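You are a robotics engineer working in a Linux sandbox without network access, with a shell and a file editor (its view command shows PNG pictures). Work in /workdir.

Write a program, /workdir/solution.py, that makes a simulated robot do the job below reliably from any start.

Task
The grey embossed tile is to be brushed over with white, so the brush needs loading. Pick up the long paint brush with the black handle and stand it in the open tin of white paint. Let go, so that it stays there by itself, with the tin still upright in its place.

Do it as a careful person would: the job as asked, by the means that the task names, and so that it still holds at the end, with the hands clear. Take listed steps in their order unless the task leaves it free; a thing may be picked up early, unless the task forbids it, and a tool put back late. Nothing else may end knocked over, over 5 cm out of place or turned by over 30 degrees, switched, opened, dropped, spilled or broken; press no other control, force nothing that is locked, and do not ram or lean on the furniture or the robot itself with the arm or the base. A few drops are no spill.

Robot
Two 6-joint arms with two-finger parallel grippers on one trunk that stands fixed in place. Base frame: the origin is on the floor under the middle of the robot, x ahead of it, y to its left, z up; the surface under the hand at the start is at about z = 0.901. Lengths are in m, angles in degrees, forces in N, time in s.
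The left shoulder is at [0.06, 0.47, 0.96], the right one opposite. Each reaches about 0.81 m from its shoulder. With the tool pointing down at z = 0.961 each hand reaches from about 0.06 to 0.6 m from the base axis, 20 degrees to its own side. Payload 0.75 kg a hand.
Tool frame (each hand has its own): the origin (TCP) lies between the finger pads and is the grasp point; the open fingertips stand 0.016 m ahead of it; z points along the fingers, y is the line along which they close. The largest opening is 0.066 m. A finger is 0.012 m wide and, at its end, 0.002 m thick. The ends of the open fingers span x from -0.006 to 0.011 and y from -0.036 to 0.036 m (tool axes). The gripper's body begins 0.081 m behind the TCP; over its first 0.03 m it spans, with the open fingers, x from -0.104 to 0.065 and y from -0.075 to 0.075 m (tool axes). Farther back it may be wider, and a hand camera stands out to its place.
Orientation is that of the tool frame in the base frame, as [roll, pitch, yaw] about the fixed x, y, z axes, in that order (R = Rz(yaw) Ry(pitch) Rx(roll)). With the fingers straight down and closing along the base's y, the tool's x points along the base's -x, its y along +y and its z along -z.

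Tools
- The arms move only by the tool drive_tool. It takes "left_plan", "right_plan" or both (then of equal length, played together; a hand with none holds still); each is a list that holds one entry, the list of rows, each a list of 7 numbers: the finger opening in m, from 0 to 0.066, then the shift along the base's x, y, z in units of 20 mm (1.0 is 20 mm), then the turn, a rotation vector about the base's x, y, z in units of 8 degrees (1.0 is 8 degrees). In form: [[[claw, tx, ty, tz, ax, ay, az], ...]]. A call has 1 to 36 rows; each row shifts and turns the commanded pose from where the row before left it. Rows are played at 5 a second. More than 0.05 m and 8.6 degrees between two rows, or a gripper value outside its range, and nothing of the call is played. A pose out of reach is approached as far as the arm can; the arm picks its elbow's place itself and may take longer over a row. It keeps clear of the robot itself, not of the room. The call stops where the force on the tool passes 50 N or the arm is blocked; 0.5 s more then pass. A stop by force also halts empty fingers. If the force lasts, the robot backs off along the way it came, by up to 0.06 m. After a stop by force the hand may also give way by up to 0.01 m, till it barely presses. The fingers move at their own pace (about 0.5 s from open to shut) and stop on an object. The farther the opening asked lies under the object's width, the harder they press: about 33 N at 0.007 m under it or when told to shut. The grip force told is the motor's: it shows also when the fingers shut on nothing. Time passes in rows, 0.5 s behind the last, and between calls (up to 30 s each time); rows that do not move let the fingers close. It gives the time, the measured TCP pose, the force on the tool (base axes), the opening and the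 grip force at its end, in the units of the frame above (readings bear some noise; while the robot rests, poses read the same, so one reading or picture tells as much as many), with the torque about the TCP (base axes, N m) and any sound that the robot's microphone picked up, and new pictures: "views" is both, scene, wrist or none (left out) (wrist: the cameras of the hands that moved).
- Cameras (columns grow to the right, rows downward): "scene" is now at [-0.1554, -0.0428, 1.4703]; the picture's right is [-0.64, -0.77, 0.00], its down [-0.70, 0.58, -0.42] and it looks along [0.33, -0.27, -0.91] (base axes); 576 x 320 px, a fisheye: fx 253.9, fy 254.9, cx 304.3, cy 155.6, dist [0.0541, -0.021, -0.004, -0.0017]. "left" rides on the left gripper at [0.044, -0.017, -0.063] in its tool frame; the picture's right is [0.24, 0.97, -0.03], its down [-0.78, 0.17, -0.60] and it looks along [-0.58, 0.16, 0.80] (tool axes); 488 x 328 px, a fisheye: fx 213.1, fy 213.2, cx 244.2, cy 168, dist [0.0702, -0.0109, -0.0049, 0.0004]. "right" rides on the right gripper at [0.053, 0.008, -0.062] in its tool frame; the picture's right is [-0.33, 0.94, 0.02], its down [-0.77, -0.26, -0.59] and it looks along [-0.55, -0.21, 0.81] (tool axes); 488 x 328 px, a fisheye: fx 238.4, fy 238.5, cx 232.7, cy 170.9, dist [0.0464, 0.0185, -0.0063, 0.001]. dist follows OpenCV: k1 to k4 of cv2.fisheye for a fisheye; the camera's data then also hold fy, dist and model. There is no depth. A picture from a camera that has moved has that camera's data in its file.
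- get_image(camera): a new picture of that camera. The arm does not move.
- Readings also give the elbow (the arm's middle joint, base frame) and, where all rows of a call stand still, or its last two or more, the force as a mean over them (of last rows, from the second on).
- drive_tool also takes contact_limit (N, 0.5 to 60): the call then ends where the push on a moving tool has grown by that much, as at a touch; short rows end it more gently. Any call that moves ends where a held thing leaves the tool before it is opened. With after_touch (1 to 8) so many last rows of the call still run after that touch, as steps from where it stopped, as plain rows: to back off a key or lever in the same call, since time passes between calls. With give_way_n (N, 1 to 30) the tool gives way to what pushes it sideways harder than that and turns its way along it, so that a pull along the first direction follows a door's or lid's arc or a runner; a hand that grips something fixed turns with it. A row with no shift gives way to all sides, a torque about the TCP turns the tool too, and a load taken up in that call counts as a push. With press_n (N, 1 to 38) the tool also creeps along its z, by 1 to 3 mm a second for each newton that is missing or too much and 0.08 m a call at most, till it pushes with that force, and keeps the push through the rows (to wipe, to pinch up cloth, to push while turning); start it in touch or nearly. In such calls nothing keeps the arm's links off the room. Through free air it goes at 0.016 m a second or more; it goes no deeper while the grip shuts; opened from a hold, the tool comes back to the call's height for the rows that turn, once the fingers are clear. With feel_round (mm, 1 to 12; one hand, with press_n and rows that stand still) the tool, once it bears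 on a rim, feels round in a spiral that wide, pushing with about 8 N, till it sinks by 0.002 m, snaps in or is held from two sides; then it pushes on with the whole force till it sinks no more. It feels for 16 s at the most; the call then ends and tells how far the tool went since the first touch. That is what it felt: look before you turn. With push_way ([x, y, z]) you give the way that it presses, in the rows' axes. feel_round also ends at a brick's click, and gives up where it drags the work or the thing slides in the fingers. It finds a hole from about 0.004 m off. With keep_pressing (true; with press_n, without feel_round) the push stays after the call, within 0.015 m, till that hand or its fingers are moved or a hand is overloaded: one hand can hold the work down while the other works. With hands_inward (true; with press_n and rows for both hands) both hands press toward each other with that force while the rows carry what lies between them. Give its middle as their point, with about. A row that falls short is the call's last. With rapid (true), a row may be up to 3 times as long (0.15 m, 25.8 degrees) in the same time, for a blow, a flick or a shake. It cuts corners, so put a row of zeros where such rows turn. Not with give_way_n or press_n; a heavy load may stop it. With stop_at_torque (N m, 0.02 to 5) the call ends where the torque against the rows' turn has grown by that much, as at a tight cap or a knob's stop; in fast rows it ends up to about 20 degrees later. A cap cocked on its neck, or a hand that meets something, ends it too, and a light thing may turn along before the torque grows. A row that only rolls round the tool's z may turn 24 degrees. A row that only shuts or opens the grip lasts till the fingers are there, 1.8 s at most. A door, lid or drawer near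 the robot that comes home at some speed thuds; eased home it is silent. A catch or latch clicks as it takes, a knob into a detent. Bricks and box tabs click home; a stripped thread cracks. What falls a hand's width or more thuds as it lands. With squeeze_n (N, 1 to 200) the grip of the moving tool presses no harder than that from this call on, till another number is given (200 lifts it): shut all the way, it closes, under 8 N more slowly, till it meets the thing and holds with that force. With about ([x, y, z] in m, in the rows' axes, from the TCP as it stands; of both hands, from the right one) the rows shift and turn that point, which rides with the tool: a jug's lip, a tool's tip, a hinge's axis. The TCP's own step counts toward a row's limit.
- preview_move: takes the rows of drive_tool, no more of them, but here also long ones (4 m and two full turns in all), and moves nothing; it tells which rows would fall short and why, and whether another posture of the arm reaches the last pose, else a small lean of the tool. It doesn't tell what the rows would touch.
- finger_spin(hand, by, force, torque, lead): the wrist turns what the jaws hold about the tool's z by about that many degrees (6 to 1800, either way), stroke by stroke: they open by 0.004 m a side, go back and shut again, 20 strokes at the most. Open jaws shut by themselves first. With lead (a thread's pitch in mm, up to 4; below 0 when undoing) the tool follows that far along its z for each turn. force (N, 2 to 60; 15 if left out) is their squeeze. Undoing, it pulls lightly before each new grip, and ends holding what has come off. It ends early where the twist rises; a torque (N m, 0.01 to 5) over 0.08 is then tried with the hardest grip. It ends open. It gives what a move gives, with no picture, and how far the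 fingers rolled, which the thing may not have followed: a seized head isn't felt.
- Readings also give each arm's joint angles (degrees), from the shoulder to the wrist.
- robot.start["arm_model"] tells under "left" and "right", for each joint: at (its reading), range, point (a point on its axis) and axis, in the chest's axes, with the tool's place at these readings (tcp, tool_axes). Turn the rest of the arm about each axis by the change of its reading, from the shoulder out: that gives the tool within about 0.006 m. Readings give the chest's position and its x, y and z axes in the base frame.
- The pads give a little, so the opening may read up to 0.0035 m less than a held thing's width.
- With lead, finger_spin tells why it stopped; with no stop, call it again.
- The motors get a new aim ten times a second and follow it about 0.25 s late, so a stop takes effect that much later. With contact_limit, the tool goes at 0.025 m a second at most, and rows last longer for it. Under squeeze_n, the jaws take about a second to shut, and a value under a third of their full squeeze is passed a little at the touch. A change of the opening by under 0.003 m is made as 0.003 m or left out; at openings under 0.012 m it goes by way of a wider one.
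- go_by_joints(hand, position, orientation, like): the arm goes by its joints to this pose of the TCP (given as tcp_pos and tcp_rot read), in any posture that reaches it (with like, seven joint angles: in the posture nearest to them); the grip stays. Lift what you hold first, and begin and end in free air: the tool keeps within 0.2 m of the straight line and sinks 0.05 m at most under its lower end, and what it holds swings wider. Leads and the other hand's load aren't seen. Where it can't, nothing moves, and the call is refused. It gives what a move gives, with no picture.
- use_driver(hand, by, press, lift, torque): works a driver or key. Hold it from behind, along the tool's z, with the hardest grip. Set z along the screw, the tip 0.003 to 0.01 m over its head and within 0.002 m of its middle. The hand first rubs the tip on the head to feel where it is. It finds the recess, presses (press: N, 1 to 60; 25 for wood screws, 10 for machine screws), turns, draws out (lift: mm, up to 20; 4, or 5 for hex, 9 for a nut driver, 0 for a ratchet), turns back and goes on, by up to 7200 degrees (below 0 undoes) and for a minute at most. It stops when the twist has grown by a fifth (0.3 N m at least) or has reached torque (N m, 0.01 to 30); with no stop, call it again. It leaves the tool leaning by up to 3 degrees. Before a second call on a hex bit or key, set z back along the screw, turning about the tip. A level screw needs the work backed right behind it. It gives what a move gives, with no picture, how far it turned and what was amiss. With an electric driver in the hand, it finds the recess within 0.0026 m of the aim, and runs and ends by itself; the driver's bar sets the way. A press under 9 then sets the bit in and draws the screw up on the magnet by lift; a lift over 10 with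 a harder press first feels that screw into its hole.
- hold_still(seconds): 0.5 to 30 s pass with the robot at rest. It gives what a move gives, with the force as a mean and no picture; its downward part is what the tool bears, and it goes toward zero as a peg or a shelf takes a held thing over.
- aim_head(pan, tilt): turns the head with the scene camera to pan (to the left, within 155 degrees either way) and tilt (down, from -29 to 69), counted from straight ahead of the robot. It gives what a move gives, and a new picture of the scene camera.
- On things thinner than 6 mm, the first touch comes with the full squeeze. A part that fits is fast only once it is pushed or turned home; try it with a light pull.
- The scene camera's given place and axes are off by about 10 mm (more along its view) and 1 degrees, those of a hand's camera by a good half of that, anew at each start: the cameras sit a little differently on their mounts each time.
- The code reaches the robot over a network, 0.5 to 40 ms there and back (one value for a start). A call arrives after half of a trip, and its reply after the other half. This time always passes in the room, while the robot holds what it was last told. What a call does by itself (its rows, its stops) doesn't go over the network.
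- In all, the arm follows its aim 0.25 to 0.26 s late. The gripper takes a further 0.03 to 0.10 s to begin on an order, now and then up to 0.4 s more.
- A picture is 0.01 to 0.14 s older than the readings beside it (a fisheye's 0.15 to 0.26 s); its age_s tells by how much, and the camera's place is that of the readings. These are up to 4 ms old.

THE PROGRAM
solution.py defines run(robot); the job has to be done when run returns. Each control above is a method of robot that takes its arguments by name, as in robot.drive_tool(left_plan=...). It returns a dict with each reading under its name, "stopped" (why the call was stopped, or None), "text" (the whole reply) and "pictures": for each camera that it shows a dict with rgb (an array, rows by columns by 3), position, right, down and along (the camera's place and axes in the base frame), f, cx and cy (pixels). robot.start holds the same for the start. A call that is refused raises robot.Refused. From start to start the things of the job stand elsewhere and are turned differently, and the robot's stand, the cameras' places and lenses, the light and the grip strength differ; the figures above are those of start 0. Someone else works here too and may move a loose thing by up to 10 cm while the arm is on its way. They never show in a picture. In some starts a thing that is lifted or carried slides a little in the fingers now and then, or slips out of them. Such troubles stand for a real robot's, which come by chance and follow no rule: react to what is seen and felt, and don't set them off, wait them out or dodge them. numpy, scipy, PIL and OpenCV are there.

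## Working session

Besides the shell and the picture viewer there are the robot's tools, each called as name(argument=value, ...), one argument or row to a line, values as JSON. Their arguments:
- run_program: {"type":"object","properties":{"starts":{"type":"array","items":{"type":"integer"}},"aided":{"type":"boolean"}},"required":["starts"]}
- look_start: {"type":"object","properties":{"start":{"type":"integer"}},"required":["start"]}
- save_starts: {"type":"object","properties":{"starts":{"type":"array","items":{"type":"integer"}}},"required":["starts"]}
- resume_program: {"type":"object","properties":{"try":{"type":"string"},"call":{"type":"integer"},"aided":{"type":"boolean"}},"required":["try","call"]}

Start 0 reads:
time: 0.0
left_tcp_pos: [0.3006, 0.4697, 1.1768]
left_tcp_rot: [179.9, -0.6, -179.9]
left_ft_force: [0.0, 0.1, -0.2]
left_wrist_torque: [-0.04, 0.0, -0.01]
left_gripper_width: 0.066
left_finger_force: 0.0
left_joint angles: [0.1, -17.9, 0.0, 85.8, -0.1, 112.7, 0.1]
left_elbow: [0.025, 0.4699, 1.2641]
right_tcp_pos: [0.2829, -0.213, 1.1816]
right_tcp_rot: [-179.5, -0.6, -179.9]
right_ft_force: [-0.6, 0.1, 0.3]
right_wrist_torque: [0.01, -0.02, 0.01]
right_gripper_width: 0.066
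right_finger_force: 0.2
right_joint angles: [49.0, 1.9, 0.0, 63.8, 0.2, 115.1, 49.0]
right_elbow: [0.106, -0.4169, 1.2579]
chest position: [-0.0002, -0.0, 0.9601]
chest axes: [[1.0, 0.0, 0.0], [0.0, 1.0, 0.0], [0.0, 0.0, 1.0]]
head pan, tilt: [-39.7, 65.0]
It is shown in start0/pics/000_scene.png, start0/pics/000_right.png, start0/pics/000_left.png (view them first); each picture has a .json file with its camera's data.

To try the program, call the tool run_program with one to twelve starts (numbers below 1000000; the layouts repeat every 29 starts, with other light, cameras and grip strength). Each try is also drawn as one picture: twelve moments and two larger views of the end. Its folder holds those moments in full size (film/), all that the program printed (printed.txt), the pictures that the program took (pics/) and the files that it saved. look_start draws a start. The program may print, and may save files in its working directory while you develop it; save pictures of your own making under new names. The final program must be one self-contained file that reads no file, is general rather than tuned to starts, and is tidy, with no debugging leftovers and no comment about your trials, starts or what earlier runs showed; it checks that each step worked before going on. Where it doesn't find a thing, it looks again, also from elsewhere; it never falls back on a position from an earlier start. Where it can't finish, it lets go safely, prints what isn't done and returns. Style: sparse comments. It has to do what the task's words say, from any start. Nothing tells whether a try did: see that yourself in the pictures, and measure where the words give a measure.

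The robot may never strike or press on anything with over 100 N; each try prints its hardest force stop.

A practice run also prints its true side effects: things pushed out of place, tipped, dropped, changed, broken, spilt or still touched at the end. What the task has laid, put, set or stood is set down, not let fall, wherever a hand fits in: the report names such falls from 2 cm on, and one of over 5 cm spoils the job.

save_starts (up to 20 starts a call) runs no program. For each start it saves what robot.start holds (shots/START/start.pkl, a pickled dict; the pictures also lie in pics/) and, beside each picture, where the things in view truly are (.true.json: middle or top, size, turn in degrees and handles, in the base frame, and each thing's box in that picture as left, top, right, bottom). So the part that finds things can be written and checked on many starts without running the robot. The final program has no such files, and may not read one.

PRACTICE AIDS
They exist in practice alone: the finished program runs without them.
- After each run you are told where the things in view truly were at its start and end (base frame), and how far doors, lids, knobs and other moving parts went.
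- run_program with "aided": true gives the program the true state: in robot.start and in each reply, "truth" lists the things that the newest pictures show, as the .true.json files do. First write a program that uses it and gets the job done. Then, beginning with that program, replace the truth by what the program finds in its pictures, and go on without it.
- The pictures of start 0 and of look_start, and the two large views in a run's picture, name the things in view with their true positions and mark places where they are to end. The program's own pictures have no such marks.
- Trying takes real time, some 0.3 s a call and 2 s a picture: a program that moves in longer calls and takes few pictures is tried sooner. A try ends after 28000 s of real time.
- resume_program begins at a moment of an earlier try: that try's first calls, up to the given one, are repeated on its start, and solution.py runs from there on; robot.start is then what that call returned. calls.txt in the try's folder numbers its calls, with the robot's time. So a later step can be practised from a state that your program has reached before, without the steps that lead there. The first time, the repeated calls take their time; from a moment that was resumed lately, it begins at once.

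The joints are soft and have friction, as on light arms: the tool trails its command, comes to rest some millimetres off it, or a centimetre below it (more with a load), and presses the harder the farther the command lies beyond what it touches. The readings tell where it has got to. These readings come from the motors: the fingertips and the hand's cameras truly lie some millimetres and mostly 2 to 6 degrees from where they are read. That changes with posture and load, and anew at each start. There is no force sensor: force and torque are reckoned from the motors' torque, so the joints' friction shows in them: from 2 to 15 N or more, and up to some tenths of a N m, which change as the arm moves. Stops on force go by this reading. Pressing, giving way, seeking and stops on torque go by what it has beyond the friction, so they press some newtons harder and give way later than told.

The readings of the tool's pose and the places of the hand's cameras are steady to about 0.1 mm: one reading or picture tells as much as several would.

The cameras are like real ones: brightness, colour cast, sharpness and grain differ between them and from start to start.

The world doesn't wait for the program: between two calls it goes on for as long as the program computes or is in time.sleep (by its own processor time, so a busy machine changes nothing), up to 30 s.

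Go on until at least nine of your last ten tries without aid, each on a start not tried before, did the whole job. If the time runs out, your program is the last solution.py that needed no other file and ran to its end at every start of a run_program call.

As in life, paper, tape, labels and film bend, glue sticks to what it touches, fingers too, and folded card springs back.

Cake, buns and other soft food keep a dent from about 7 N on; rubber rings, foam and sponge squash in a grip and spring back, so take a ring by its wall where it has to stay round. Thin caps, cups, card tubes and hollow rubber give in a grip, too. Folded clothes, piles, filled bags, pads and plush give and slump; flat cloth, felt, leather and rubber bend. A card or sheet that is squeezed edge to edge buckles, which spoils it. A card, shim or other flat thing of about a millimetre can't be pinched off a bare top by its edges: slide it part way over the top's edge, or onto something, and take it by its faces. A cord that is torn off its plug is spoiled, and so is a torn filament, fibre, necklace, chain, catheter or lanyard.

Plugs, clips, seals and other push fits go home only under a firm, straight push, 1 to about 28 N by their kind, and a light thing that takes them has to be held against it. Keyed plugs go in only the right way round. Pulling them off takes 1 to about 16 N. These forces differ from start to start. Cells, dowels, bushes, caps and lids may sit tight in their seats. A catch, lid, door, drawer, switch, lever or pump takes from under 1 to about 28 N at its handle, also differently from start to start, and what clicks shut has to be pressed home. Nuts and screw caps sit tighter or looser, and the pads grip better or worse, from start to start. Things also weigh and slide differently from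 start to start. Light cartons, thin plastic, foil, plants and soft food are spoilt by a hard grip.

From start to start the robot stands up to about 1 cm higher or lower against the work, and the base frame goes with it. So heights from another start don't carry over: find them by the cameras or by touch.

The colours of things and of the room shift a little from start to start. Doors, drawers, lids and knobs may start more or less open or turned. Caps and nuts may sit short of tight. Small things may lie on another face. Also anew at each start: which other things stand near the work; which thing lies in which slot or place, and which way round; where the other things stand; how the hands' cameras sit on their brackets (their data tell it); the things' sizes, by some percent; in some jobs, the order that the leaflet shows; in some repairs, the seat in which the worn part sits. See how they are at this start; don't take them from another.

```bash
cd /workdir; ls -laR . | head -50; cat start0/pics/*.json; nproc; python3 -c "import cv2, scipy, numpy; print(cv2.__version__, scipy.__version__, numpy.__version__)"
```

```text
.:
total 16
drwxr-xr-x  4 agent agent 4096 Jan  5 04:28 .
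drwxr-xr-x 22 root  root  4096 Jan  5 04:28 ..
drwxr-xr-x  2 agent agent 4096 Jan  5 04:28 pics
drwxr-xr-x  3 agent agent 4096 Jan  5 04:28 start0

./pics:
total 8
drwxr-xr-x 2 agent agent 4096 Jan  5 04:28 .
drwxr-xr-x 4 agent agent 4096 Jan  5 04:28 ..

./start0:
total 12
drwxr-xr-x 3 agent agent 4096 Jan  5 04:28 .
drwxr-xr-x 4 agent agent 4096 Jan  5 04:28 ..
drwxr-xr-x 2 agent agent 4096 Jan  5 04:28 pics

./start0/pics:
total 776
drwxr-xr-x 2 agent agent   4096 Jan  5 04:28 .
drwxr-xr-x 3 agent agent   4096 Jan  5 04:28 ..
-rw-r--r-- 1 agent agent    273 Jan  1  1970 000_left.json
-rw-r--r-- 1 agent agent 222242 Jan  1  1970 000_left.png
-rw-r--r-- 1 agent agent    275 Jan  1  1970 000_right.json
-rw-r--r-- 1 agent agent 250897 Jan  1  1970 000_right.png
-rw-r--r-- 1 agent agent    275 Jan  1  1970 000_scene.json
-rw-r--r-- 1 agent agent 292507 Jan  1  1970 000_scene.png
{"position": [0.2565, 0.4535, 1.2409], "right": [-0.2387, 0.9706, 0.03], "down": [0.7848, 0.1746, 0.5946], "along": [0.5719, 0.1655, -0.8035], "f": 213.1, "cx": 244.2, "cy": 168.0, "fy": 213.2, "dist": [0.0702, -0.0109, -0.0049, 0.0004], "model": "fisheye", "age_s": 0.228}{"position": [0.2323, -0.2043, 1.2429], "right": [0.3313, 0.9428, -0.0364], "down": [0.7739, -0.2495, 0.5821], "along": [0.5397, -0.221, -0.8124], "f": 238.4, "cx": 232.7, "cy": 170.9, "fy": 238.5, "dist": [0.0464, 0.0185, -0.0063, 0.001], "model": "fisheye", "age_s": 0.239}{"position": [-0.1554, -0.0428, 1.4703], "right": [-0.6384, -0.7697, 0.0], "down": [-0.6974, 0.5784, -0.4232], "along": [0.3257, -0.2702, -0.906], "f": 253.9, "cx": 304.3, "cy": 155.6, "fy": 254.9, "dist": [0.0541, -0.021, -0.004, -0.0017], "model": "fisheye", "age_s": 0.23}2
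4.12.0 1.16.1 2.3.5
```

View /workdir/start0/pics/000_scene.png

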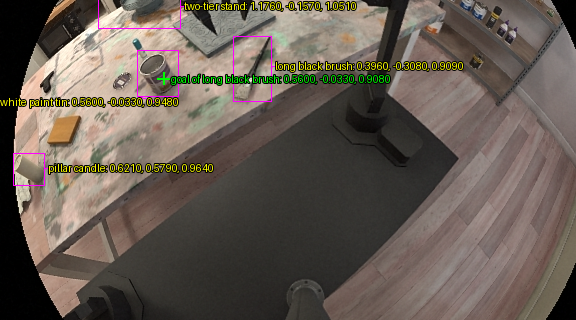

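View /workdir/start0/pics/000_right.png

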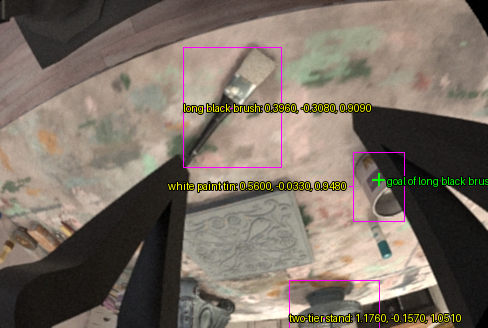

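View /workdir/start0/pics/000_left.png

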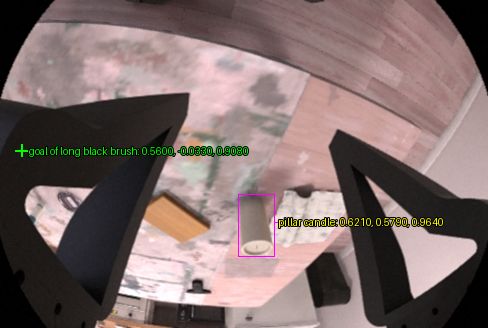

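save_starts(
  starts=[0,1,2,3,4,5,6,7,8,9,10,11,12,13,14,15,16,17,18,19],
)

```text
shots/0: start.pkl, pics/000_scene.true.json, pics/000_right.true.json, pics/000_left.true.json
shots/1: start.pkl, pics/000_scene.true.json, pics/000_right.true.json, pics/000_left.true.json
shots/2: start.pkl, pics/000_scene.true.json, pics/000_right.true.json, pics/000_left.true.json
shots/3: start.pkl, pics/000_scene.true.json, pics/000_right.true.json, pics/000_left.true.json
shots/4: start.pkl, pics/000_scene.true.json, pics/000_right.true.json, pics/000_left.true.json
shots/5: start.pkl, pics/000_scene.true.json, pics/000_right.true.json, pics/000_left.true.json
shots/6: start.pkl, pics/000_scene.true.json, pics/000_right.true.json, pics/000_left.true.json
shots/7: start.pkl, pics/000_scene.true.json, pics/000_right.true.json, pics/000_left.true.json
shots/8: start.pkl, pics/000_scene.true.json, pics/000_right.true.json, pics/000_left.true.json
shots/9: start.pkl, pics/000_scene.true.json, pics/000_right.true.json, pics/000_left.true.json
shots/10: start.pkl, pics/000_scene.true.json, pics/000_right.true.json, pics/000_left.true.json
shots/11: start.pkl, pics/000_scene.true.json, pics/000_right.true.json, pics/000_left.true.json
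shots/12: start.pkl, pics/000_scene.true.json, pics/000_right.true.json, pics/000_left.true.json
shots/13: start.pkl, pics/000_scene.true.json, pics/000_right.true.json, pics/000_left.true.json
shots/14: start.pkl, pics/000_scene.true.json, pics/000_right.true.json, pics/000_left.true.json
shots/15: start.pkl, pics/000_scene.true.json, pics/000_right.true.json, pics/000_left.true.json
shots/16: start.pkl, pics/000_scene.true.json, pics/000_right.true.json, pics/000_left.true.json
shots/17: start.pkl, pics/000_scene.true.json, pics/000_right.true.json, pics/000_left.true.json
shots/18: start.pkl, pics/000_scene.true.json, pics/000_right.true.json, pics/000_left.true.json
shots/19: start.pkl, pics/000_scene.true.json, pics/000_right.true.json, pics/000_left.true.json
```

```bash
cd /workdir; ls -R shots | head -40; cat shots/0/pics/*.true.json
```

```text
shots:
0
1
10
11
12
13
14
15
16
17
18
19
2
3
4
5
6
7
8
9

shots/0:
pics
start.pkl

shots/0/pics:
000_left.json
000_left.png
000_left.true.json
000_right.json
000_right.png
000_right.true.json
000_scene.json
000_scene.png
000_scene.true.json

shots/1:
pics
start.pkl
{"time_s": 0.0, "things": [{"name": "long black brush", "centre": [0.396, -0.308, 0.909], "size": [0.289, 0.039, 0.015], "yaw": 127.0, "tilt": 3, "foot_top_z": [0.9, 0.917]}, {"name": "white paint tin", "centre": [0.56, -0.033, 0.948], "size": [0.087, 0.087, 0.094], "yaw": -94.0, "tilt": 0, "foot_top_z": [0.901, 0.995]}, {"name": "two-tier stand", "centre": [1.176, -0.157, 1.051], "size": [0.242, 0.242, 0.3], "yaw": -15.0, "tilt": 0, "foot_top_z": [0.901, 1.201]}, {"name": "pillar candle", "centre": [0.621, 0.579, 0.964], "size": [0.065, 0.065, 0.125], "yaw": -93.0, "tilt": 0, "foot_top_z": [0.901, 1.027], "box": [238, 194, 274, 256]}]}{"time_s": 0.0, "things":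 [{"name": "long black brush", "centre": [0.396, -0.308, 0.909], "size": [0.289, 0.039, 0.015], "yaw": 127.0, "tilt": 3, "foot_top_z": [0.9, 0.917], "box": [183, 47, 281, 167]}, {"name": "white paint tin", "centre": [0.56, -0.033, 0.948], "size": [0.087, 0.087, 0.094], "yaw": -94.0, "tilt": 0, "foot_top_z": [0.901, 0.995], "box": [353, 152, 404, 221]}, {"name": "two-tier stand", "centre": [1.176, -0.157, 1.051], "size": [0.242, 0.242, 0.3], "yaw": -15.0, "tilt": 0, "foot_top_z": [0.901, 1.201], "box": [289, 280, 379, 382]}, {"name": "pillar candle", "centre": [0.621, 0.579, 0.964], "size": [0.065, 0.065, 0.125], "yaw": -93.0, "tilt": 0, "foot_top_z": [0.901, 1.027]}]}{"time_s": 0.0, "things": [{"name": "long black brush", "centre": [0.396, -0.308, 0.909], "size": [0.289, 0.039, 0.015], "yaw": 127.0, "tilt": 3, "foot_top_z": [0.9, 0.917], "box": [233, 36, 271, 101]}, {"name": "white paint tin", "centre": [0.56, -0.033, 0.948], "size": [0.087, 0.087, 0.094], "yaw": -94.0, "tilt": 0, "foot_top_z": [0.901, 0.995], "box": [137, 50, 178, 96]}, {"name": "two-tier stand", "centre": [1.176, -0.157, 1.051], "size": [0.242, 0.242, 0.3], "yaw": -15.0, "tilt": 0, "foot_top_z": [0.901, 1.201], "box": [98, -59, 180, 28]}, {"name": "pillar candle", "centre": [0.621, 0.579, 0.964], "size": [0.065, 0.065, 0.125], "yaw": -93.0, "tilt": 0, "foot_top_z": [0.901, 1.027], "box": [13, 153, 44, 185]}]}
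```

```bash
cd /workdir; cat > /tmp/a.py <<'E'
import pickle, json, numpy as np, cv2
s=pickle.load(open('shots/0/start.pkl','rb'))
for k,v in s.items():
    if k!='pictures': print(k,':',v)
print({k:{a:(b.shape if a=='rgb' else b) for a,b in v.items()} for k,v in s['pictures'].items()})
for i in range(20):
    s=pickle.load(open(f'shots/{i}/start.pkl','rb'))
    t=json.load(open(f'shots/{i}/pics/000_scene.true.json'))['things']
    print(i,s['left_tcp_pos'],s['right_tcp_pos'],[v for k,v in s.items() if 'head' in k], s['pictures']['scene']['position'])
    for o in t: print('    ',o['name'],o['centre'],o['size'],o['yaw'],o['tilt'],o['foot_top_z'])
E
python3 /tmp/a.py
```

```text
stopped : None
text : time: 0.0
left_tcp_pos: [0.3006, 0.4697, 1.1768]
left_tcp_rot: [179.9, -0.6, -179.9]
left_ft_force: [0.0, 0.1, -0.2]
left_wrist_torque: [-0.04, 0.0, -0.01]
left_gripper_width: 0.066
left_finger_force: 0.0
left_joint angles: [0.1, -17.9, 0.0, 85.8, -0.1, 112.7, 0.1]
left_elbow: [0.025, 0.4699, 1.2641]
right_tcp_pos: [0.2829, -0.213, 1.1816]
right_tcp_rot: [-179.5, -0.6, -179.9]
right_ft_force: [-0.6, 0.1, 0.3]
right_wrist_torque: [0.01, -0.02, 0.01]
right_gripper_width: 0.066
right_finger_force: 0.2
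right_joint angles: [49.0, 1.9, 0.0, 63.8, 0.2, 115.1, 49.0]
right_elbow: [0.106, -0.4169, 1.2579]
chest position: [-0.0002, -0.0, 0.9601]
chest axes: [[1.0, 0.0, 0.0], [0.0, 1.0, 0.0], [0.0, 0.0, 1.0]]
head pan, tilt: [-39.7, 65.0]
time : 0.0
left_tcp_pos : [0.3006, 0.4697, 1.1768]
left_tcp_rot : [179.9, -0.6, -179.9]
left_ft_force : [0.0, 0.1, -0.2]
left_wrist_torque : [-0.04, 0.0, -0.01]
left_gripper_width : 0.066
left_finger_force : 0.0
left_joint angles : [0.1, -17.9, 0.0, 85.8, -0.1, 112.7, 0.1]
left_elbow : [0.025, 0.4699, 1.2641]
right_tcp_pos : [0.2829, -0.213, 1.1816]
right_tcp_rot : [-179.5, -0.6, -179.9]
right_ft_force : [-0.6, 0.1, 0.3]
right_wrist_torque : [0.01, -0.02, 0.01]
right_gripper_width : 0.066
right_finger_force : 0.2
right_joint angles : [49.0, 1.9, 0.0, 63.8, 0.2, 115.1, 49.0]
right_elbow : [0.106, -0.4169, 1.2579]
chest position : [-0.0002, -0.0, 0.9601]
chest axes : [[1.0, 0.0, 0.0], [0.0, 1.0, 0.0], [0.0, 0.0, 1.0]]
head pan, tilt : [-39.7, 65.0]
arm_model : {'left': {'at': [0.12, -17.88, 0.0, 85.8, -0.1, 112.69, 0.11], 'range': [[-175.0, 175.0], [-104.0, 70.0], [0.0, 0.0], [2.0, 178.0], [-175.0, 175.0], [-105.0, 126.0], [-175.0, 175.0]], 'point': [[0.06, 0.47, -0.0481], [0.06, 0.47, 0.0], [0.06, 0.47, 0.0], [0.0246, 0.4701, 0.3038], [0.2099, 0.4697, 0.379], [0.3026, 0.4695, 0.4165], [0.3015, 0.4697, 0.3118]], 'axis': [[0.0, 0.0, -1.0], [0.002, 1.0, 0.0], [0.0, 0.0, 0.0], [0.002, 1.0, 0.0], [-0.9267, 0.0019, -0.3758], [0.0014, 1.0, 0.0016], [0.0107, -0.0016, 0.9999]], 'slides': [False, False, False, False, False, False, False], 'tcp': [0.3005, 0.4698, 0.2168], 'tool_axes': [[-1.0, -0.0014, 0.0099], [-0.0014, 1.0, 0.0016], [-0.0099, 0.0016, -1.0]]}, 'right': {'at': [48.99, 1.94, 0.0, 63.77, 0.17, 115.12, 48.96], 'range': [[-175.0, 175.0], [-104.0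, 70.0], [0.0, 0.0], [2.0, 178.0], [-175.0, 175.0], [-105.0, 126.0], [-175.0, 175.0]], 'point': [[0.06, -0.47, -0.048], [0.06, -0.47, 0.0], [0.06, -0.47, 0.0], [0.1057, -0.4174, 0.2978], [0.2253, -0.2799, 0.3801], [0.2852, -0.2111, 0.4212], [0.2839, -0.2121, 0.3165]], 'axis': [[0.0, 0.0, 1.0], [-0.7546, 0.6562, 0.0], [0.0, 0.0, 0.0], [-0.7546, 0.6562, 0.0], [0.5982, 0.6878, 0.4113], [-0.7554, 0.6553, 0.0027], [-0.0116, -0.0093, -0.9999]], 'slides': [False, False, False, False, False, False, False], 'tcp': [0.2829, -0.2129, 0.2215], 'tool_axes': [[-0.9999, -0.0009, 0.0108], [-0.001, 1.0, -0.0093], [-0.0108, -0.0093, -0.9999]]}}
{'scene': {'position': array([-0.1554, -0.0428,  1.4703]), 'right': array([-0.6384, -0.7697,  0.    ]), 'down': array([-0.6974,  0.5784, -0.4232]), 'along': array([ 0.3257, -0.2702, -0.906 ]), 'f': 253.9, 'cx': 304.3, 'cy': 155.6, 'fy': 254.9, 'dist': array([ 0.0541, -0.021 , -0.004 , -0.0017]), 'model': 'fisheye', 'age_s': 0.23, 'rgb': (320, 576, 3)}, 'right': {'position': array([ 0.2323, -0.2043,  1.2429]), 'right': array([ 0.3313,  0.9428, -0.0364]), 'down': array([ 0.7739, -0.2495,  0.5821]), 'along': array([ 0.5397, -0.221 , -0.8124]), 'f': 238.4, 'cx': 232.7, 'cy': 170.9, 'fy': 238.5, 'dist': array([ 0.0464,  0.0185, -0.0063,  0.001 ]), 'model': 'fisheye', 'age_s': 0.239, 'rgb': (328, 488, 3)}, 'left': {'position': array([0.2565, 0.4535, 1.2409]), 'right': array([-0.2387,  0.9706,  0.03  ]), 'down': array([0.7848, 0.1746, 0.5946]), 'along': array([ 0.5719,  0.1655, -0.8035]), 'f': 213.1, 'cx': 244.2, 'cy': 168.0, 'fy': 213.2, 'dist': array([ 0.0702, -0.0109, -0.0049,  0.0004]), 'model': 'fisheye', 'age_s': 0.228, 'rgb': (328, 488, 3)}}
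0 [0.3006, 0.4697, 1.1768] [0.2829, -0.213, 1.1816] [[-39.7, 65.0]] [-0.1554 -0.0428  1.4703]
     long black brush [0.396, -0.308, 0.909] [0.289, 0.039, 0.015] 127.0 3 [0.9, 0.917]
     white paint tin [0.56, -0.033, 0.948] [0.087, 0.087, 0.094] -94.0 0 [0.901, 0.995]
     two-tier stand [1.176, -0.157, 1.051] [0.242, 0.242, 0.3] -15.0 0 [0.901, 1.201]
     pillar candle [0.621, 0.579, 0.964] [0.065, 0.065, 0.125] -93.0 0 [0.901, 1.027]
1 [0.3005, 0.4697, 1.1855] [0.2717, -0.2287, 1.1896] [[-33.2, 49.8]] [-0.1343 -0.0476  1.4908]
     long black brush [0.345, -0.261, 0.916] [0.289, 0.039, 0.015] 106.0 3 [0.907, 0.924]
     white paint tin [0.571, -0.104, 0.955] [0.087, 0.087, 0.094] -97.0 0 [0.908, 1.002]
     two-tier stand [1.229, -0.385, 1.058] [0.242, 0.242, 0.3] 158.0 0 [0.908, 1.208]
     pillar candle [0.686, 0.512, 0.964] [0.072, 0.072, 0.111] -52.0 0 [0.908, 1.019]
2 [0.3001, 0.4703, 1.171] [0.2785, -0.22, 1.1748] [[1.2, 53.4]] [-0.1242  0.0017  1.4856]
     long black brush [0.337, -0.205, 0.901] [0.289, 0.039, 0.015] -100.0 3 [0.893, 0.91]
     white paint tin [0.575, -0.027, 0.941] [0.087, 0.087, 0.094] -87.0 0 [0.894, 0.988]
     two-tier stand [1.094, -0.161, 1.044] [0.242, 0.242, 0.3] -102.0 0 [0.894, 1.194]
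     pillar candle [0.568, 0.525, 0.957] [0.071, 0.071, 0.126] -86.0 0 [0.894, 1.02]
3 [0.3004, 0.4701, 1.1576] [0.3002, -0.2915, 1.2076] [[2.9, 32.0]] [-0.1048  0.0052  1.5205]
     long black brush [0.374, -0.322, 0.909] [0.289, 0.039, 0.015] 65.0 3 [0.9, 0.917]
     white paint tin [0.579, -0.026, 0.948] [0.087, 0.087, 0.094] -89.0 0 [0.901, 0.995]
     two-tier stand [1.168, -0.202, 1.051] [0.242, 0.242, 0.3] 177.0 0 [0.901, 1.201]
     pillar candle [0.589, 0.515, 0.957] [0.069, 0.069, 0.112] -84.0 0 [0.901, 1.013]
     lid [0.498, -0.548, 1.027] [0.115, 0.115, 0.027] -14.0 0 [1.014, 1.041]
     stoneware jar [0.498, -0.548, 0.962] [0.111, 0.111, 0.122] -14.0 0 [0.901, 1.023]
4 [0.3001, 0.4698, 1.1683] [0.2768, -0.2214, 1.1724] [[0.9, 31.5]] [-1.0430e-01  1.5000e-03  1.5215e+00]
     long black brush [0.307, -0.247, 0.899] [0.289, 0.039, 0.015] 86.0 3 [0.89, 0.907]
     white paint tin [0.522, -0.067, 0.938] [0.087, 0.087, 0.094] -92.0 0 [0.891, 0.985]
     two-tier stand [1.067, -0.249, 1.041] [0.242, 0.242, 0.3] 58.0 0 [0.891, 1.191]
     pillar candle [0.554, 0.512, 0.953] [0.064, 0.064, 0.124] -90.0 0 [0.891, 1.015]
     wooden plaque [0.594, 0.315, 0.9] [0.16, 0.11, 0.018] -42.0 0 [0.891, 0.909]
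5 [0.3001, 0.4705, 1.1685] [0.3053, -0.1799, 1.1724] [[-9.1, 32.8]] [-0.1063 -0.0161  1.5191]
     long black brush [0.32, -0.203, 0.9] [0.289, 0.039, 0.015] 93.0 3 [0.891, 0.908]
     white paint tin [0.526, -0.014, 0.939] [0.087, 0.087, 0.094] -89.0 0 [0.892, 0.986]
     two-tier stand [1.151, -0.078, 1.042] [0.242, 0.242, 0.3] -126.0 0 [0.892, 1.192]
     pillar candle [0.5, 0.583, 0.95] [0.07, 0.07, 0.115] -49.0 0 [0.892, 1.007]
     lid [0.505, -0.488, 1.018] [0.115, 0.115, 0.027] 137.0 0 [1.005, 1.032]
     stoneware jar [0.505, -0.488, 0.953] [0.111, 0.111, 0.122] 137.0 0 [0.892, 1.014]
6 [0.3008, 0.4698, 1.1724] [0.295, -0.1963, 1.1748] [[-11.9, 40.6]] [-0.1129 -0.0198  1.5056]
     long black brush [0.425, -0.266, 0.902] [0.289, 0.039, 0.015] -52.0 3 [0.893, 0.91]
     white paint tin [0.569, 0.041, 0.941] [0.087, 0.087, 0.094] -86.0 0 [0.894, 0.988]
     two-tier stand [1.158, 0.033, 1.044] [0.242, 0.242, 0.3] -94.0 0 [0.894, 1.194]
     pillar candle [0.569, 0.646, 0.954] [0.065, 0.065, 0.12] -35.0 0 [0.894, 1.015]
     wooden plaque [0.581, 0.416, 0.903] [0.16, 0.11, 0.018] -83.0 0 [0.894, 0.912]
     lid [0.458, -0.58, 1.02] [0.115, 0.115, 0.027] 13.0 0 [1.007, 1.034]
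7 [0.2723, 0.1018, 1.1716] [0.2592, -0.1308, 1.172] [[4.7, 52.8]] [-0.1238  0.0069  1.4865]
     long black brush [0.452, -0.194, 0.9] [0.289, 0.039, 0.015] -51.0 3 [0.891, 0.908]
     white paint tin [0.572, 0.088, 0.939] [0.087, 0.087, 0.094] -84.0 0 [0.892, 0.986]
     two-tier stand [1.115, -0.005, 1.042] [0.242, 0.242, 0.3] 89.0 0 [0.892, 1.192]
8 [0.3007, 0.4698, 1.174] [0.3021, -0.186, 1.1762] [[-2.3, 26.8]] [-0.102  -0.0043  1.53  ]
     long black brush [0.442, -0.145, 0.903] [0.289, 0.039, 0.015] -106.0 3 [0.895, 0.912]
     white paint tin [0.588, 0.015, 0.943] [0.087, 0.087, 0.094] -85.0 0 [0.896, 0.99]
     two-tier stand [1.254, -0.162, 1.046] [0.242, 0.242, 0.3] -89.0 0 [0.896, 1.196]
     pillar candle [0.588, 0.55, 0.955] [0.07, 0.07, 0.118] -54.0 0 [0.896, 1.014]
9 [0.3004, 0.4697, 1.1859] [0.2882, -0.2075, 1.188] [[-13.8, 25.2]] [-0.1043 -0.0252  1.5328]
     long black brush [0.424, -0.257, 0.915] [0.289, 0.039, 0.015] 45.0 3 [0.907, 0.924]
     white paint tin [0.586, -0.02, 0.955] [0.087, 0.087, 0.094] -83.0 0 [0.908, 1.002]
     two-tier stand [1.251, -0.055, 1.058] [0.242, 0.242, 0.3] 49.0 0 [0.908, 1.208]
     pillar candle [0.569, 0.529, 0.966] [0.071, 0.071, 0.117] -102.0 0 [0.908, 1.024]
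     wooden plaque [0.605, 0.329, 0.917] [0.16, 0.11, 0.018] -96.0 0 [0.908, 0.926]
10 [0.2747, 0.097, 1.1703] [0.3003, -0.47, 1.1578] [[-0.1, 30.9]] [-1.0390e-01 -3.0000e-04  1.5226e+00]
     long black brush [0.449, -0.051, 0.898] [0.289, 0.039, 0.015] 134.0 3 [0.889, 0.906]
     white paint tin [0.576, 0.028, 0.937] [0.087, 0.087, 0.094] -85.0 0 [0.89, 0.984]
     two-tier stand [1.193, 0.039, 1.04] [0.242, 0.242, 0.3] 64.0 0 [0.89, 1.19]
     glue stick [0.611, 0.243, 0.939] [0.025, 0.024, 0.097] 51.0 0 [0.89, 0.987]
11 [0.3001, 0.4698, 1.1794] [0.2735, -0.2257, 1.1796] [[-11.1, 28.8]] [-0.1048 -0.0201  1.5262]
     long black brush [0.513, -0.298, 0.906] [0.289, 0.039, 0.015] 79.0 3 [0.898, 0.915]
     white paint tin [0.57, 0.009, 0.946] [0.087, 0.087, 0.094] -86.0 0 [0.899, 0.993]
     two-tier stand [1.222, -0.012, 1.049] [0.242, 0.242, 0.3] 167.0 0 [0.899, 1.199]
     pillar candle [0.578, 0.549, 0.957] [0.064, 0.064, 0.116] -44.0 0 [0.899, 1.015]
     wooden plaque [0.586, 0.378, 0.908] [0.16, 0.11, 0.018] -105.0 0 [0.899, 0.917]
12 [0.3001, 0.4699, 1.1743] [0.3029, -0.1855, 1.1734] [[-5.9, 58.0]] [-0.1305 -0.0079  1.4792]
     long black brush [0.371, -0.225, 0.901] [0.289, 0.039, 0.015] 132.0 3 [0.892, 0.909]
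     white paint tin [0.558, 0.038, 0.94] [0.087, 0.087, 0.094] -84.0 0 [0.893, 0.987]
     two-tier stand [1.129, -0.053, 1.043] [0.242, 0.242, 0.3] -172.0 0 [0.893, 1.193]
     lid [0.547, -0.428, 1.083] [0.057, 0.057, 0.052] 9.0 0 [1.057, 1.109]
     pillar candle [0.574, 0.614, 0.956] [0.07, 0.07, 0.125] -31.0 0 [0.893, 1.018]
     wooden plaque [0.566, 0.389, 0.902] [0.16, 0.11, 0.018] -113.0 0 [0.893, 0.911]
     furniture polish can [0.547, -0.428, 0.991] [0.057, 0.057, 0.195] 9.0 0 [0.893, 1.088]
13 [0.3003, 0.4704, 1.158] [0.3003, -0.4697, 1.158] [[-0.8, 44.9]] [-1.1490e-01 -1.2000e-03  1.4985e+00]
     long black brush [0.404, -0.079, 0.908] [0.289, 0.039, 0.015] 88.0 3 [0.9, 0.917]
     white paint tin [0.563, 0.052, 0.948] [0.087, 0.087, 0.094] -91.0 0 [0.901, 0.995]
     two-tier stand [1.081, -0.037, 1.051] [0.242, 0.242, 0.3] -115.0 0 [0.901, 1.201]
     wooden plaque [0.64, 0.383, 0.91] [0.16, 0.11, 0.018] -57.0 0 [0.901, 0.919]
     pillar candle [0.681, 0.59, 0.958] [0.065, 0.065, 0.114] -91.0 0 [0.901, 1.015]
14 [0.3007, 0.4695, 1.1779] [0.2961, -0.2955, 1.1816] [[-33.3, 64.3]] [-0.1501 -0.0374  1.4712]
     long black brush [0.373, -0.326, 0.907] [0.289, 0.039, 0.015] 121.0 3 [0.899, 0.916]
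     white paint tin [0.562, -0.072, 0.947] [0.087, 0.087, 0.094] -92.0 0 [0.9, 0.994]
     two-tier stand [1.131, -0.24, 1.05] [0.242, 0.242, 0.3] -72.0 0 [0.9, 1.2]
15 [0.3006, 0.4699, 1.1579] [0.2996, -0.2927, 1.1834] [[-5.5, 45.6]] [-0.116  -0.0087  1.4975]
     long black brush [0.466, -0.343, 0.909] [0.289, 0.039, 0.015] 98.0 3 [0.901, 0.918]
     white paint tin [0.59, -0.024, 0.949] [0.087, 0.087, 0.094] -91.0 0 [0.902, 0.996]
     two-tier stand [1.133, -0.133, 1.052] [0.242, 0.242, 0.3] -81.0 0 [0.902, 1.202]
     pillar candle [0.653, 0.493, 0.957] [0.066, 0.066, 0.111] -99.0 0 [0.902, 1.013]
16 [0.2713, 0.1044, 1.1706] [0.3005, -0.4698, 1.1572] [[-7.1, 39.8]] [-0.111  -0.012   1.5069]
     long black brush [0.486, -0.117, 0.899] [0.289, 0.039, 0.015] 112.0 3 [0.89, 0.907]
     white paint tin [0.667, 0.087, 0.938] [0.087, 0.087, 0.094] -97.0 0 [0.891, 0.985]
     two-tier stand [1.299, -0.068, 1.041] [0.242, 0.242, 0.3] 27.0 0 [0.891, 1.191]
     lid [0.535, -0.438, 1.064] [0.066, 0.066, 0.051] 42.0 0 [1.038, 1.09]
     spray can [0.535, -0.438, 0.98] [0.066, 0.066, 0.179] 42.0 0 [0.891, 1.07]
17 [0.2621, 0.1257, 1.1775] [0.2679, -0.1128, 1.1775] [[-21.3, 28.5]] [-0.1098 -0.0378  1.5268]
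     long black brush [0.431, -0.085, 0.905] [0.289, 0.039, 0.015] 107.0 3 [0.897, 0.914]
     white paint tin [0.557, 0.019, 0.945] [0.087, 0.087, 0.094] -85.0 0 [0.898, 0.992]
     two-tier stand [1.229, -0.105, 1.048] [0.242, 0.242, 0.3] 72.0 0 [0.898, 1.198]
     lid [0.676, -0.061, 1.07] [0.066, 0.066, 0.051] 69.0 0 [1.045, 1.096]
18 [0.2754, 0.0937, 1.1713] [0.2998, -0.4707, 1.1572] [[-15.9, 37.9]] [-0.1125 -0.0269  1.5102]
     long black brush [0.386, -0.051, 0.899] [0.289, 0.039, 0.015] 132.0 3 [0.891, 0.908]
     white paint tin [0.575, 0.03, 0.939] [0.087, 0.087, 0.094] -93.0 0 [0.892, 0.986]
     two-tier stand [1.114, -0.142, 1.042] [0.242, 0.242, 0.3] -120.0 0 [0.892, 1.192]
19 [0.3005, 0.4705, 1.1737] [0.2864, -0.2091, 1.1777] [[-3.7, 55.4]] [-0.1269 -0.0052  1.4827]
     long black brush [0.379, -0.193, 0.904] [0.289, 0.039, 0.015] -56.0 3 [0.896, 0.913]
     white paint tin [0.587, -0.047, 0.944] [0.087, 0.087, 0.094] -94.0 0 [0.897, 0.991]
     two-tier stand [1.229, -0.272, 1.047] [0.242, 0.242, 0.3] -143.0 0 [0.897, 1.197]
     pillar candle [0.628, 0.55, 0.961] [0.066, 0.066, 0.129] -85.0 0 [0.897, 1.025]
```

save_starts(
  starts=[20,21,22,23,24,25,26,27,28],
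)

```text
shots/20: start.pkl, pics/000_scene.true.json, pics/000_right.true.json, pics/000_left.true.json
shots/21: start.pkl, pics/000_scene.true.json, pics/000_right.true.json, pics/000_left.true.json
shots/22: start.pkl, pics/000_scene.true.json, pics/000_right.true.json, pics/000_left.true.json
shots/23: start.pkl, pics/000_scene.true.json, pics/000_right.true.json, pics/000_left.true.json
shots/24: start.pkl, pics/000_scene.true.json, pics/000_right.true.json, pics/000_left.true.json
shots/25: start.pkl, pics/000_scene.true.json, pics/000_right.true.json, pics/000_left.true.json
shots/26: start.pkl, pics/000_scene.true.json, pics/000_right.true.json, pics/000_left.true.json
shots/27: start.pkl, pics/000_scene.true.json, pics/000_right.true.json, pics/000_left.true.json
shots/28: start.pkl, pics/000_scene.true.json, pics/000_right.true.json, pics/000_left.true.json
```

```bash
cd /workdir; mkdir -p dev; cat > dev/mont.py <<'E'
import sys, cv2, numpy as np
def mont(files,out,cols=3,scale=1.0):
    ims=[cv2.imread(f) if isinstance(f,str) else f for f in files]
    ims=[cv2.resize(i,None,fx=scale,fy=scale,interpolation=cv2.INTER_CUBIC) for i in ims]
    h=max(i.shape[0] for i in ims); w=max(i.shape[1] for i in ims)
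    rows=(len(ims)+cols-1)//cols
    M=np.zeros((rows*h,cols*w,3),np.uint8)
    for k,i in enumerate(ims):
        M[k//cols*h:k//cols*h+i.shape[0],k%cols*w:k%cols*w+i.shape[1]]=i
        if isinstance(files[k],str): cv2.putText(M,files[k][-34:],(k%cols*w+3,k//cols*h+12),0,0.4,(0,255,255),1)
    cv2.imwrite(out,M)
if __name__=='__main__':
    mont(sys.argv[4:],sys.argv[1],int(sys.argv[2]),float(sys.argv[3]))
E
python3 dev/mont.py /tmp/m1.png 3 1 $(for i in 0 1 2 3 4 5 6 7 8 9 10 11; do echo shots/$i/pics/000_scene.png; done)
```

```text
(no output)
```

View /tmp/m1.png

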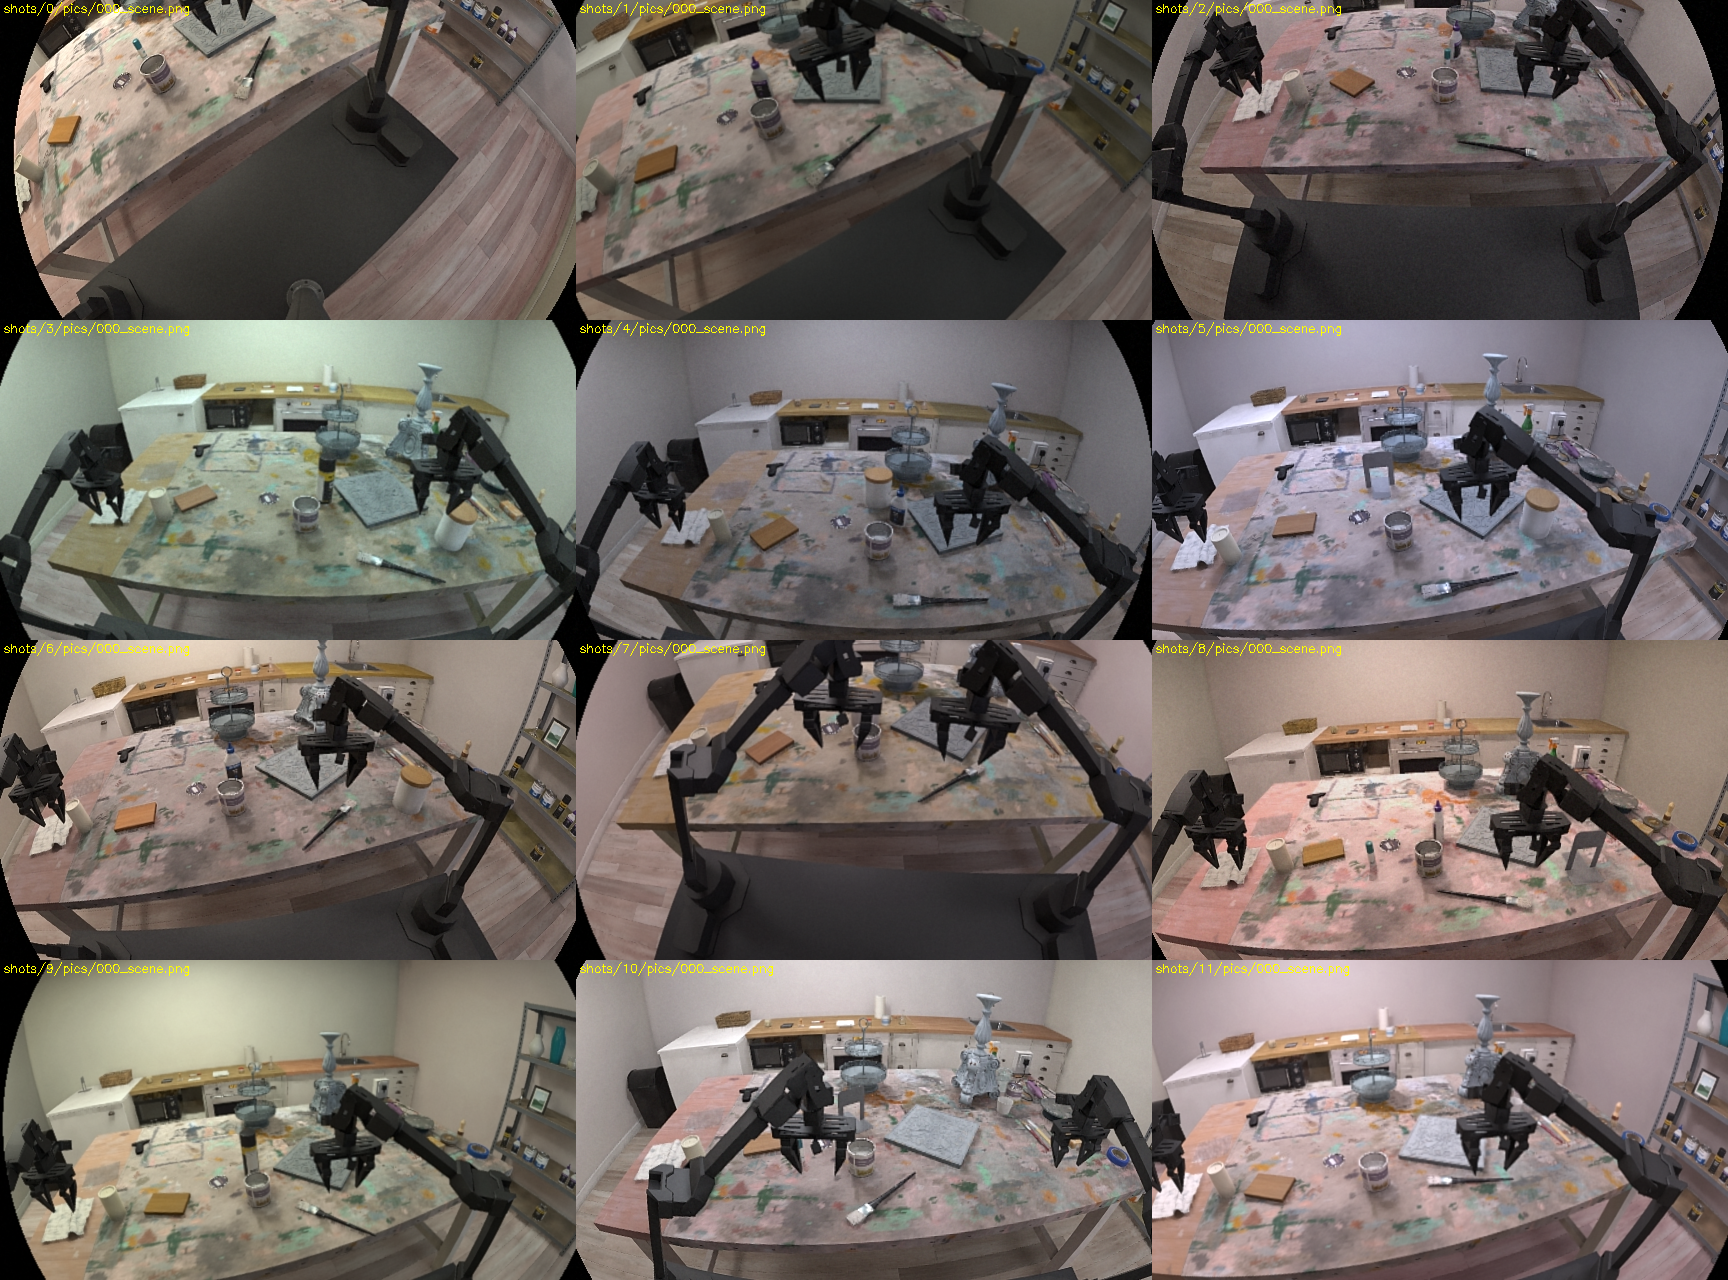

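```bash
cd /workdir; python3 dev/mont.py /tmp/m1.png 3 1 $(for i in $(seq 12 28); do echo shots/$i/pics/000_scene.png; done); python3 dev/mont.py /tmp/m2.png 4 1 $(for i in 0 1 2 3 4 5 6 7 8 9 11 12; do echo shots/$i/pics/000_right.png; done)
cat > /tmp/a.py <<'E'
import pickle, json, numpy as np, cv2
for i in range(29):
    s=pickle.load(open(f'shots/{i}/start.pkl','rb'))
    t=json.load(open(f'shots/{i}/pics/000_scene.true.json'))['things']
    d={o['name']:o for o in t}
    b=d['long black brush'];n=d['white paint tin']
    from scipy.spatial.transform import Rotation as Ro
    R=Ro.from_euler('xyz',s['right_tcp_rot'],degrees=True).as_matrix(); c=s['pictures']['right']
    print(i,b['centre'],b['yaw'],n['centre'],'cam',(R.T@(c['position']-s['right_tcp_pos'])).round(3),(R.T@c['along']).round(2),(R.T@c['right']).round(2),c['f'],c['rgb'].shape[:2],s['pictures']['scene']['f'],s['pictures']['scene']['rgb'].shape[:2])
E
python3 /tmp/a.py
```

```text
0 [0.396, -0.308, 0.909] 127.0 [0.56, -0.033, 0.948] cam [ 0.051  0.008 -0.061] [-0.55 -0.21  0.81] [-0.33  0.94  0.02] 238.4 (328, 488) 253.9 (320, 576)
1 [0.345, -0.261, 0.916] 106.0 [0.571, -0.104, 0.955] cam [ 0.046  0.015 -0.066] [-0.62 -0.17  0.76] [-0.26  0.97  0.01] 223.2 (328, 488) 274.7 (320, 576)
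2 [0.337, -0.205, 0.901] -100.0 [0.575, -0.027, 0.941] cam [ 0.046  0.014 -0.065] [-0.56 -0.08  0.82] [-0.29  0.95 -0.1 ] 215.0 (328, 488) 255.3 (320, 576)
3 [0.374, -0.322, 0.909] 65.0 [0.579, -0.026, 0.948] cam [ 0.045  0.018 -0.064] [-0.55 -0.09  0.83] [-0.2   0.98 -0.02] 226.2 (328, 488) 259.5 (320, 576)
4 [0.307, -0.247, 0.899] 86.0 [0.522, -0.067, 0.938] cam [ 0.052  0.015 -0.066] [-0.65 -0.14  0.75] [-0.28  0.96 -0.06] 238.7 (328, 488) 256.0 (320, 576)
5 [0.32, -0.203, 0.9] 93.0 [0.526, -0.014, 0.939] cam [ 0.046  0.015 -0.064] [-0.55 -0.12  0.83] [-0.3   0.95 -0.07] 234.3 (328, 488) 266.8 (320, 576)
6 [0.425, -0.266, 0.902] -52.0 [0.569, 0.041, 0.941] cam [ 0.053  0.014 -0.064] [-0.56 -0.1   0.82] [-0.24  0.97 -0.04] 224.4 (328, 488) 257.6 (320, 576)
7 [0.452, -0.194, 0.9] -51.0 [0.572, 0.088, 0.939] cam [ 0.049  0.016 -0.063] [-0.55 -0.21  0.81] [-0.24  0.97  0.09] 219.4 (328, 488) 260.1 (320, 576)
8 [0.442, -0.145, 0.903] -106.0 [0.588, 0.015, 0.943] cam [ 0.051  0.013 -0.067] [-0.62 -0.17  0.77] [-0.21  0.98  0.05] 250.1 (328, 488) 266.9 (320, 576)
9 [0.424, -0.257, 0.915] 45.0 [0.586, -0.02, 0.955] cam [ 0.045  0.012 -0.063] [-0.59 -0.2   0.78] [-0.24  0.97  0.07] 228.3 (328, 488) 249.1 (320, 576)
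10 [0.449, -0.051, 0.898] 134.0 [0.576, 0.028, 0.937] cam [ 0.052  0.015 -0.062] [-0.59 -0.11  0.8 ] [-0.24  0.97 -0.04] 212.1 (328, 488) 276.5 (320, 576)
11 [0.513, -0.298, 0.906] 79.0 [0.57, 0.009, 0.946] cam [ 0.05   0.013 -0.064] [-0.62 -0.22  0.75] [-0.33  0.94 -0.  ] 224.6 (328, 488) 275.1 (320, 576)
12 [0.371, -0.225, 0.901] 132.0 [0.558, 0.038, 0.94] cam [ 0.046  0.013 -0.062] [-0.55 -0.19  0.81] [-0.22  0.97  0.08] 239.8 (328, 488) 262.7 (320, 576)
13 [0.404, -0.079, 0.908] 88.0 [0.563, 0.052, 0.948] cam [ 0.044  0.02  -0.065] [-0.58 -0.15  0.81] [-0.32  0.94 -0.06] 231.5 (328, 488) 251.2 (320, 576)
14 [0.373, -0.326, 0.907] 121.0 [0.562, -0.072, 0.947] cam [ 0.049  0.014 -0.063] [-0.51 -0.18  0.84] [-0.32  0.95  0.01] 215.7 (328, 488) 271.2 (320, 576)
15 [0.466, -0.343, 0.909] 98.0 [0.59, -0.024, 0.949] cam [ 0.043  0.009 -0.061] [-0.63 -0.15  0.76] [-0.29  0.96 -0.05] 231.9 (328, 488) 251.2 (320, 576)
16 [0.486, -0.117, 0.899] 112.0 [0.667, 0.087, 0.938] cam [ 0.046  0.02  -0.062] [-0.52 -0.14  0.84] [-0.28  0.96 -0.02] 216.8 (328, 488) 262.2 (320, 576)
17 [0.431, -0.085, 0.905] 107.0 [0.557, 0.019, 0.945] cam [ 0.046  0.018 -0.065] [-0.62 -0.21  0.76] [-0.29  0.96  0.02] 221.0 (328, 488) 265.1 (320, 576)
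18 [0.386, -0.051, 0.899] 132.0 [0.575, 0.03, 0.939] cam [ 0.045  0.019 -0.064] [-0.63 -0.13  0.77] [-0.17  0.98  0.03] 246.1 (328, 488) 242.3 (320, 576)
19 [0.379, -0.193, 0.904] -56.0 [0.587, -0.047, 0.944] cam [ 0.045  0.015 -0.062] [-0.62 -0.17  0.77] [-0.23  0.97  0.03] 236.0 (328, 488) 256.0 (320, 576)
20 [0.388, -0.223, 0.912] -57.0 [0.571, 0.038, 0.952] cam [ 0.052  0.014 -0.065] [-0.55 -0.09  0.83] [-0.15  0.99  0.01] 233.4 (328, 488) 250.9 (320, 576)
21 [0.34, -0.245, 0.915] -102.0 [0.56, -0.02, 0.954] cam [ 0.049  0.01  -0.063] [-0.52 -0.12  0.84] [-0.19  0.98  0.02] 207.9 (328, 488) 245.0 (320, 576)
22 [0.377, -0.261, 0.912] -115.0 [0.554, -0.026, 0.951] cam [ 0.046  0.017 -0.066] [-0.52 -0.15  0.84] [-0.29  0.96 -0.01] 219.3 (328, 488) 254.3 (320, 576)
23 [0.375, -0.279, 0.909] 9.0 [0.559, -0.057, 0.948] cam [ 0.05   0.02  -0.065] [-0.59 -0.21  0.78] [-0.22  0.97  0.1 ] 231.5 (328, 488) 251.6 (320, 576)
24 [0.468, -0.288, 0.914] 123.0 [0.598, -0.006, 0.954] cam [ 0.042  0.014 -0.062] [-0.61 -0.23  0.76] [-0.37  0.93 -0.01] 224.4 (328, 488) 258.4 (320, 576)
25 [0.455, -0.15, 0.914] 98.0 [0.56, -0.096, 0.954] cam [ 0.043  0.016 -0.064] [-0.62 -0.24  0.75] [-0.35  0.94  0.01] 222.4 (328, 488) 284.1 (320, 576)
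26 [0.466, -0.152, 0.91] -92.0 [0.564, -0.078, 0.949] cam [ 0.055  0.012 -0.067] [-0.62 -0.12  0.78] [-0.19  0.98 -0.01] 234.9 (328, 488) 243.5 (320, 576)
27 [0.462, -0.254, 0.904] 67.0 [0.579, -0.011, 0.944] cam [ 0.045  0.017 -0.062] [-0.61 -0.1   0.79] [-0.14  0.99  0.01] 242.5 (328, 488) 276.8 (320, 576)
28 [0.378, -0.327, 0.907] -53.0 [0.526, 0.017, 0.947] cam [ 0.049  0.018 -0.061] [-0.54 -0.13  0.83] [-0.21  0.98  0.02] 252.8 (328, 488) 264.6 (320, 576)
```

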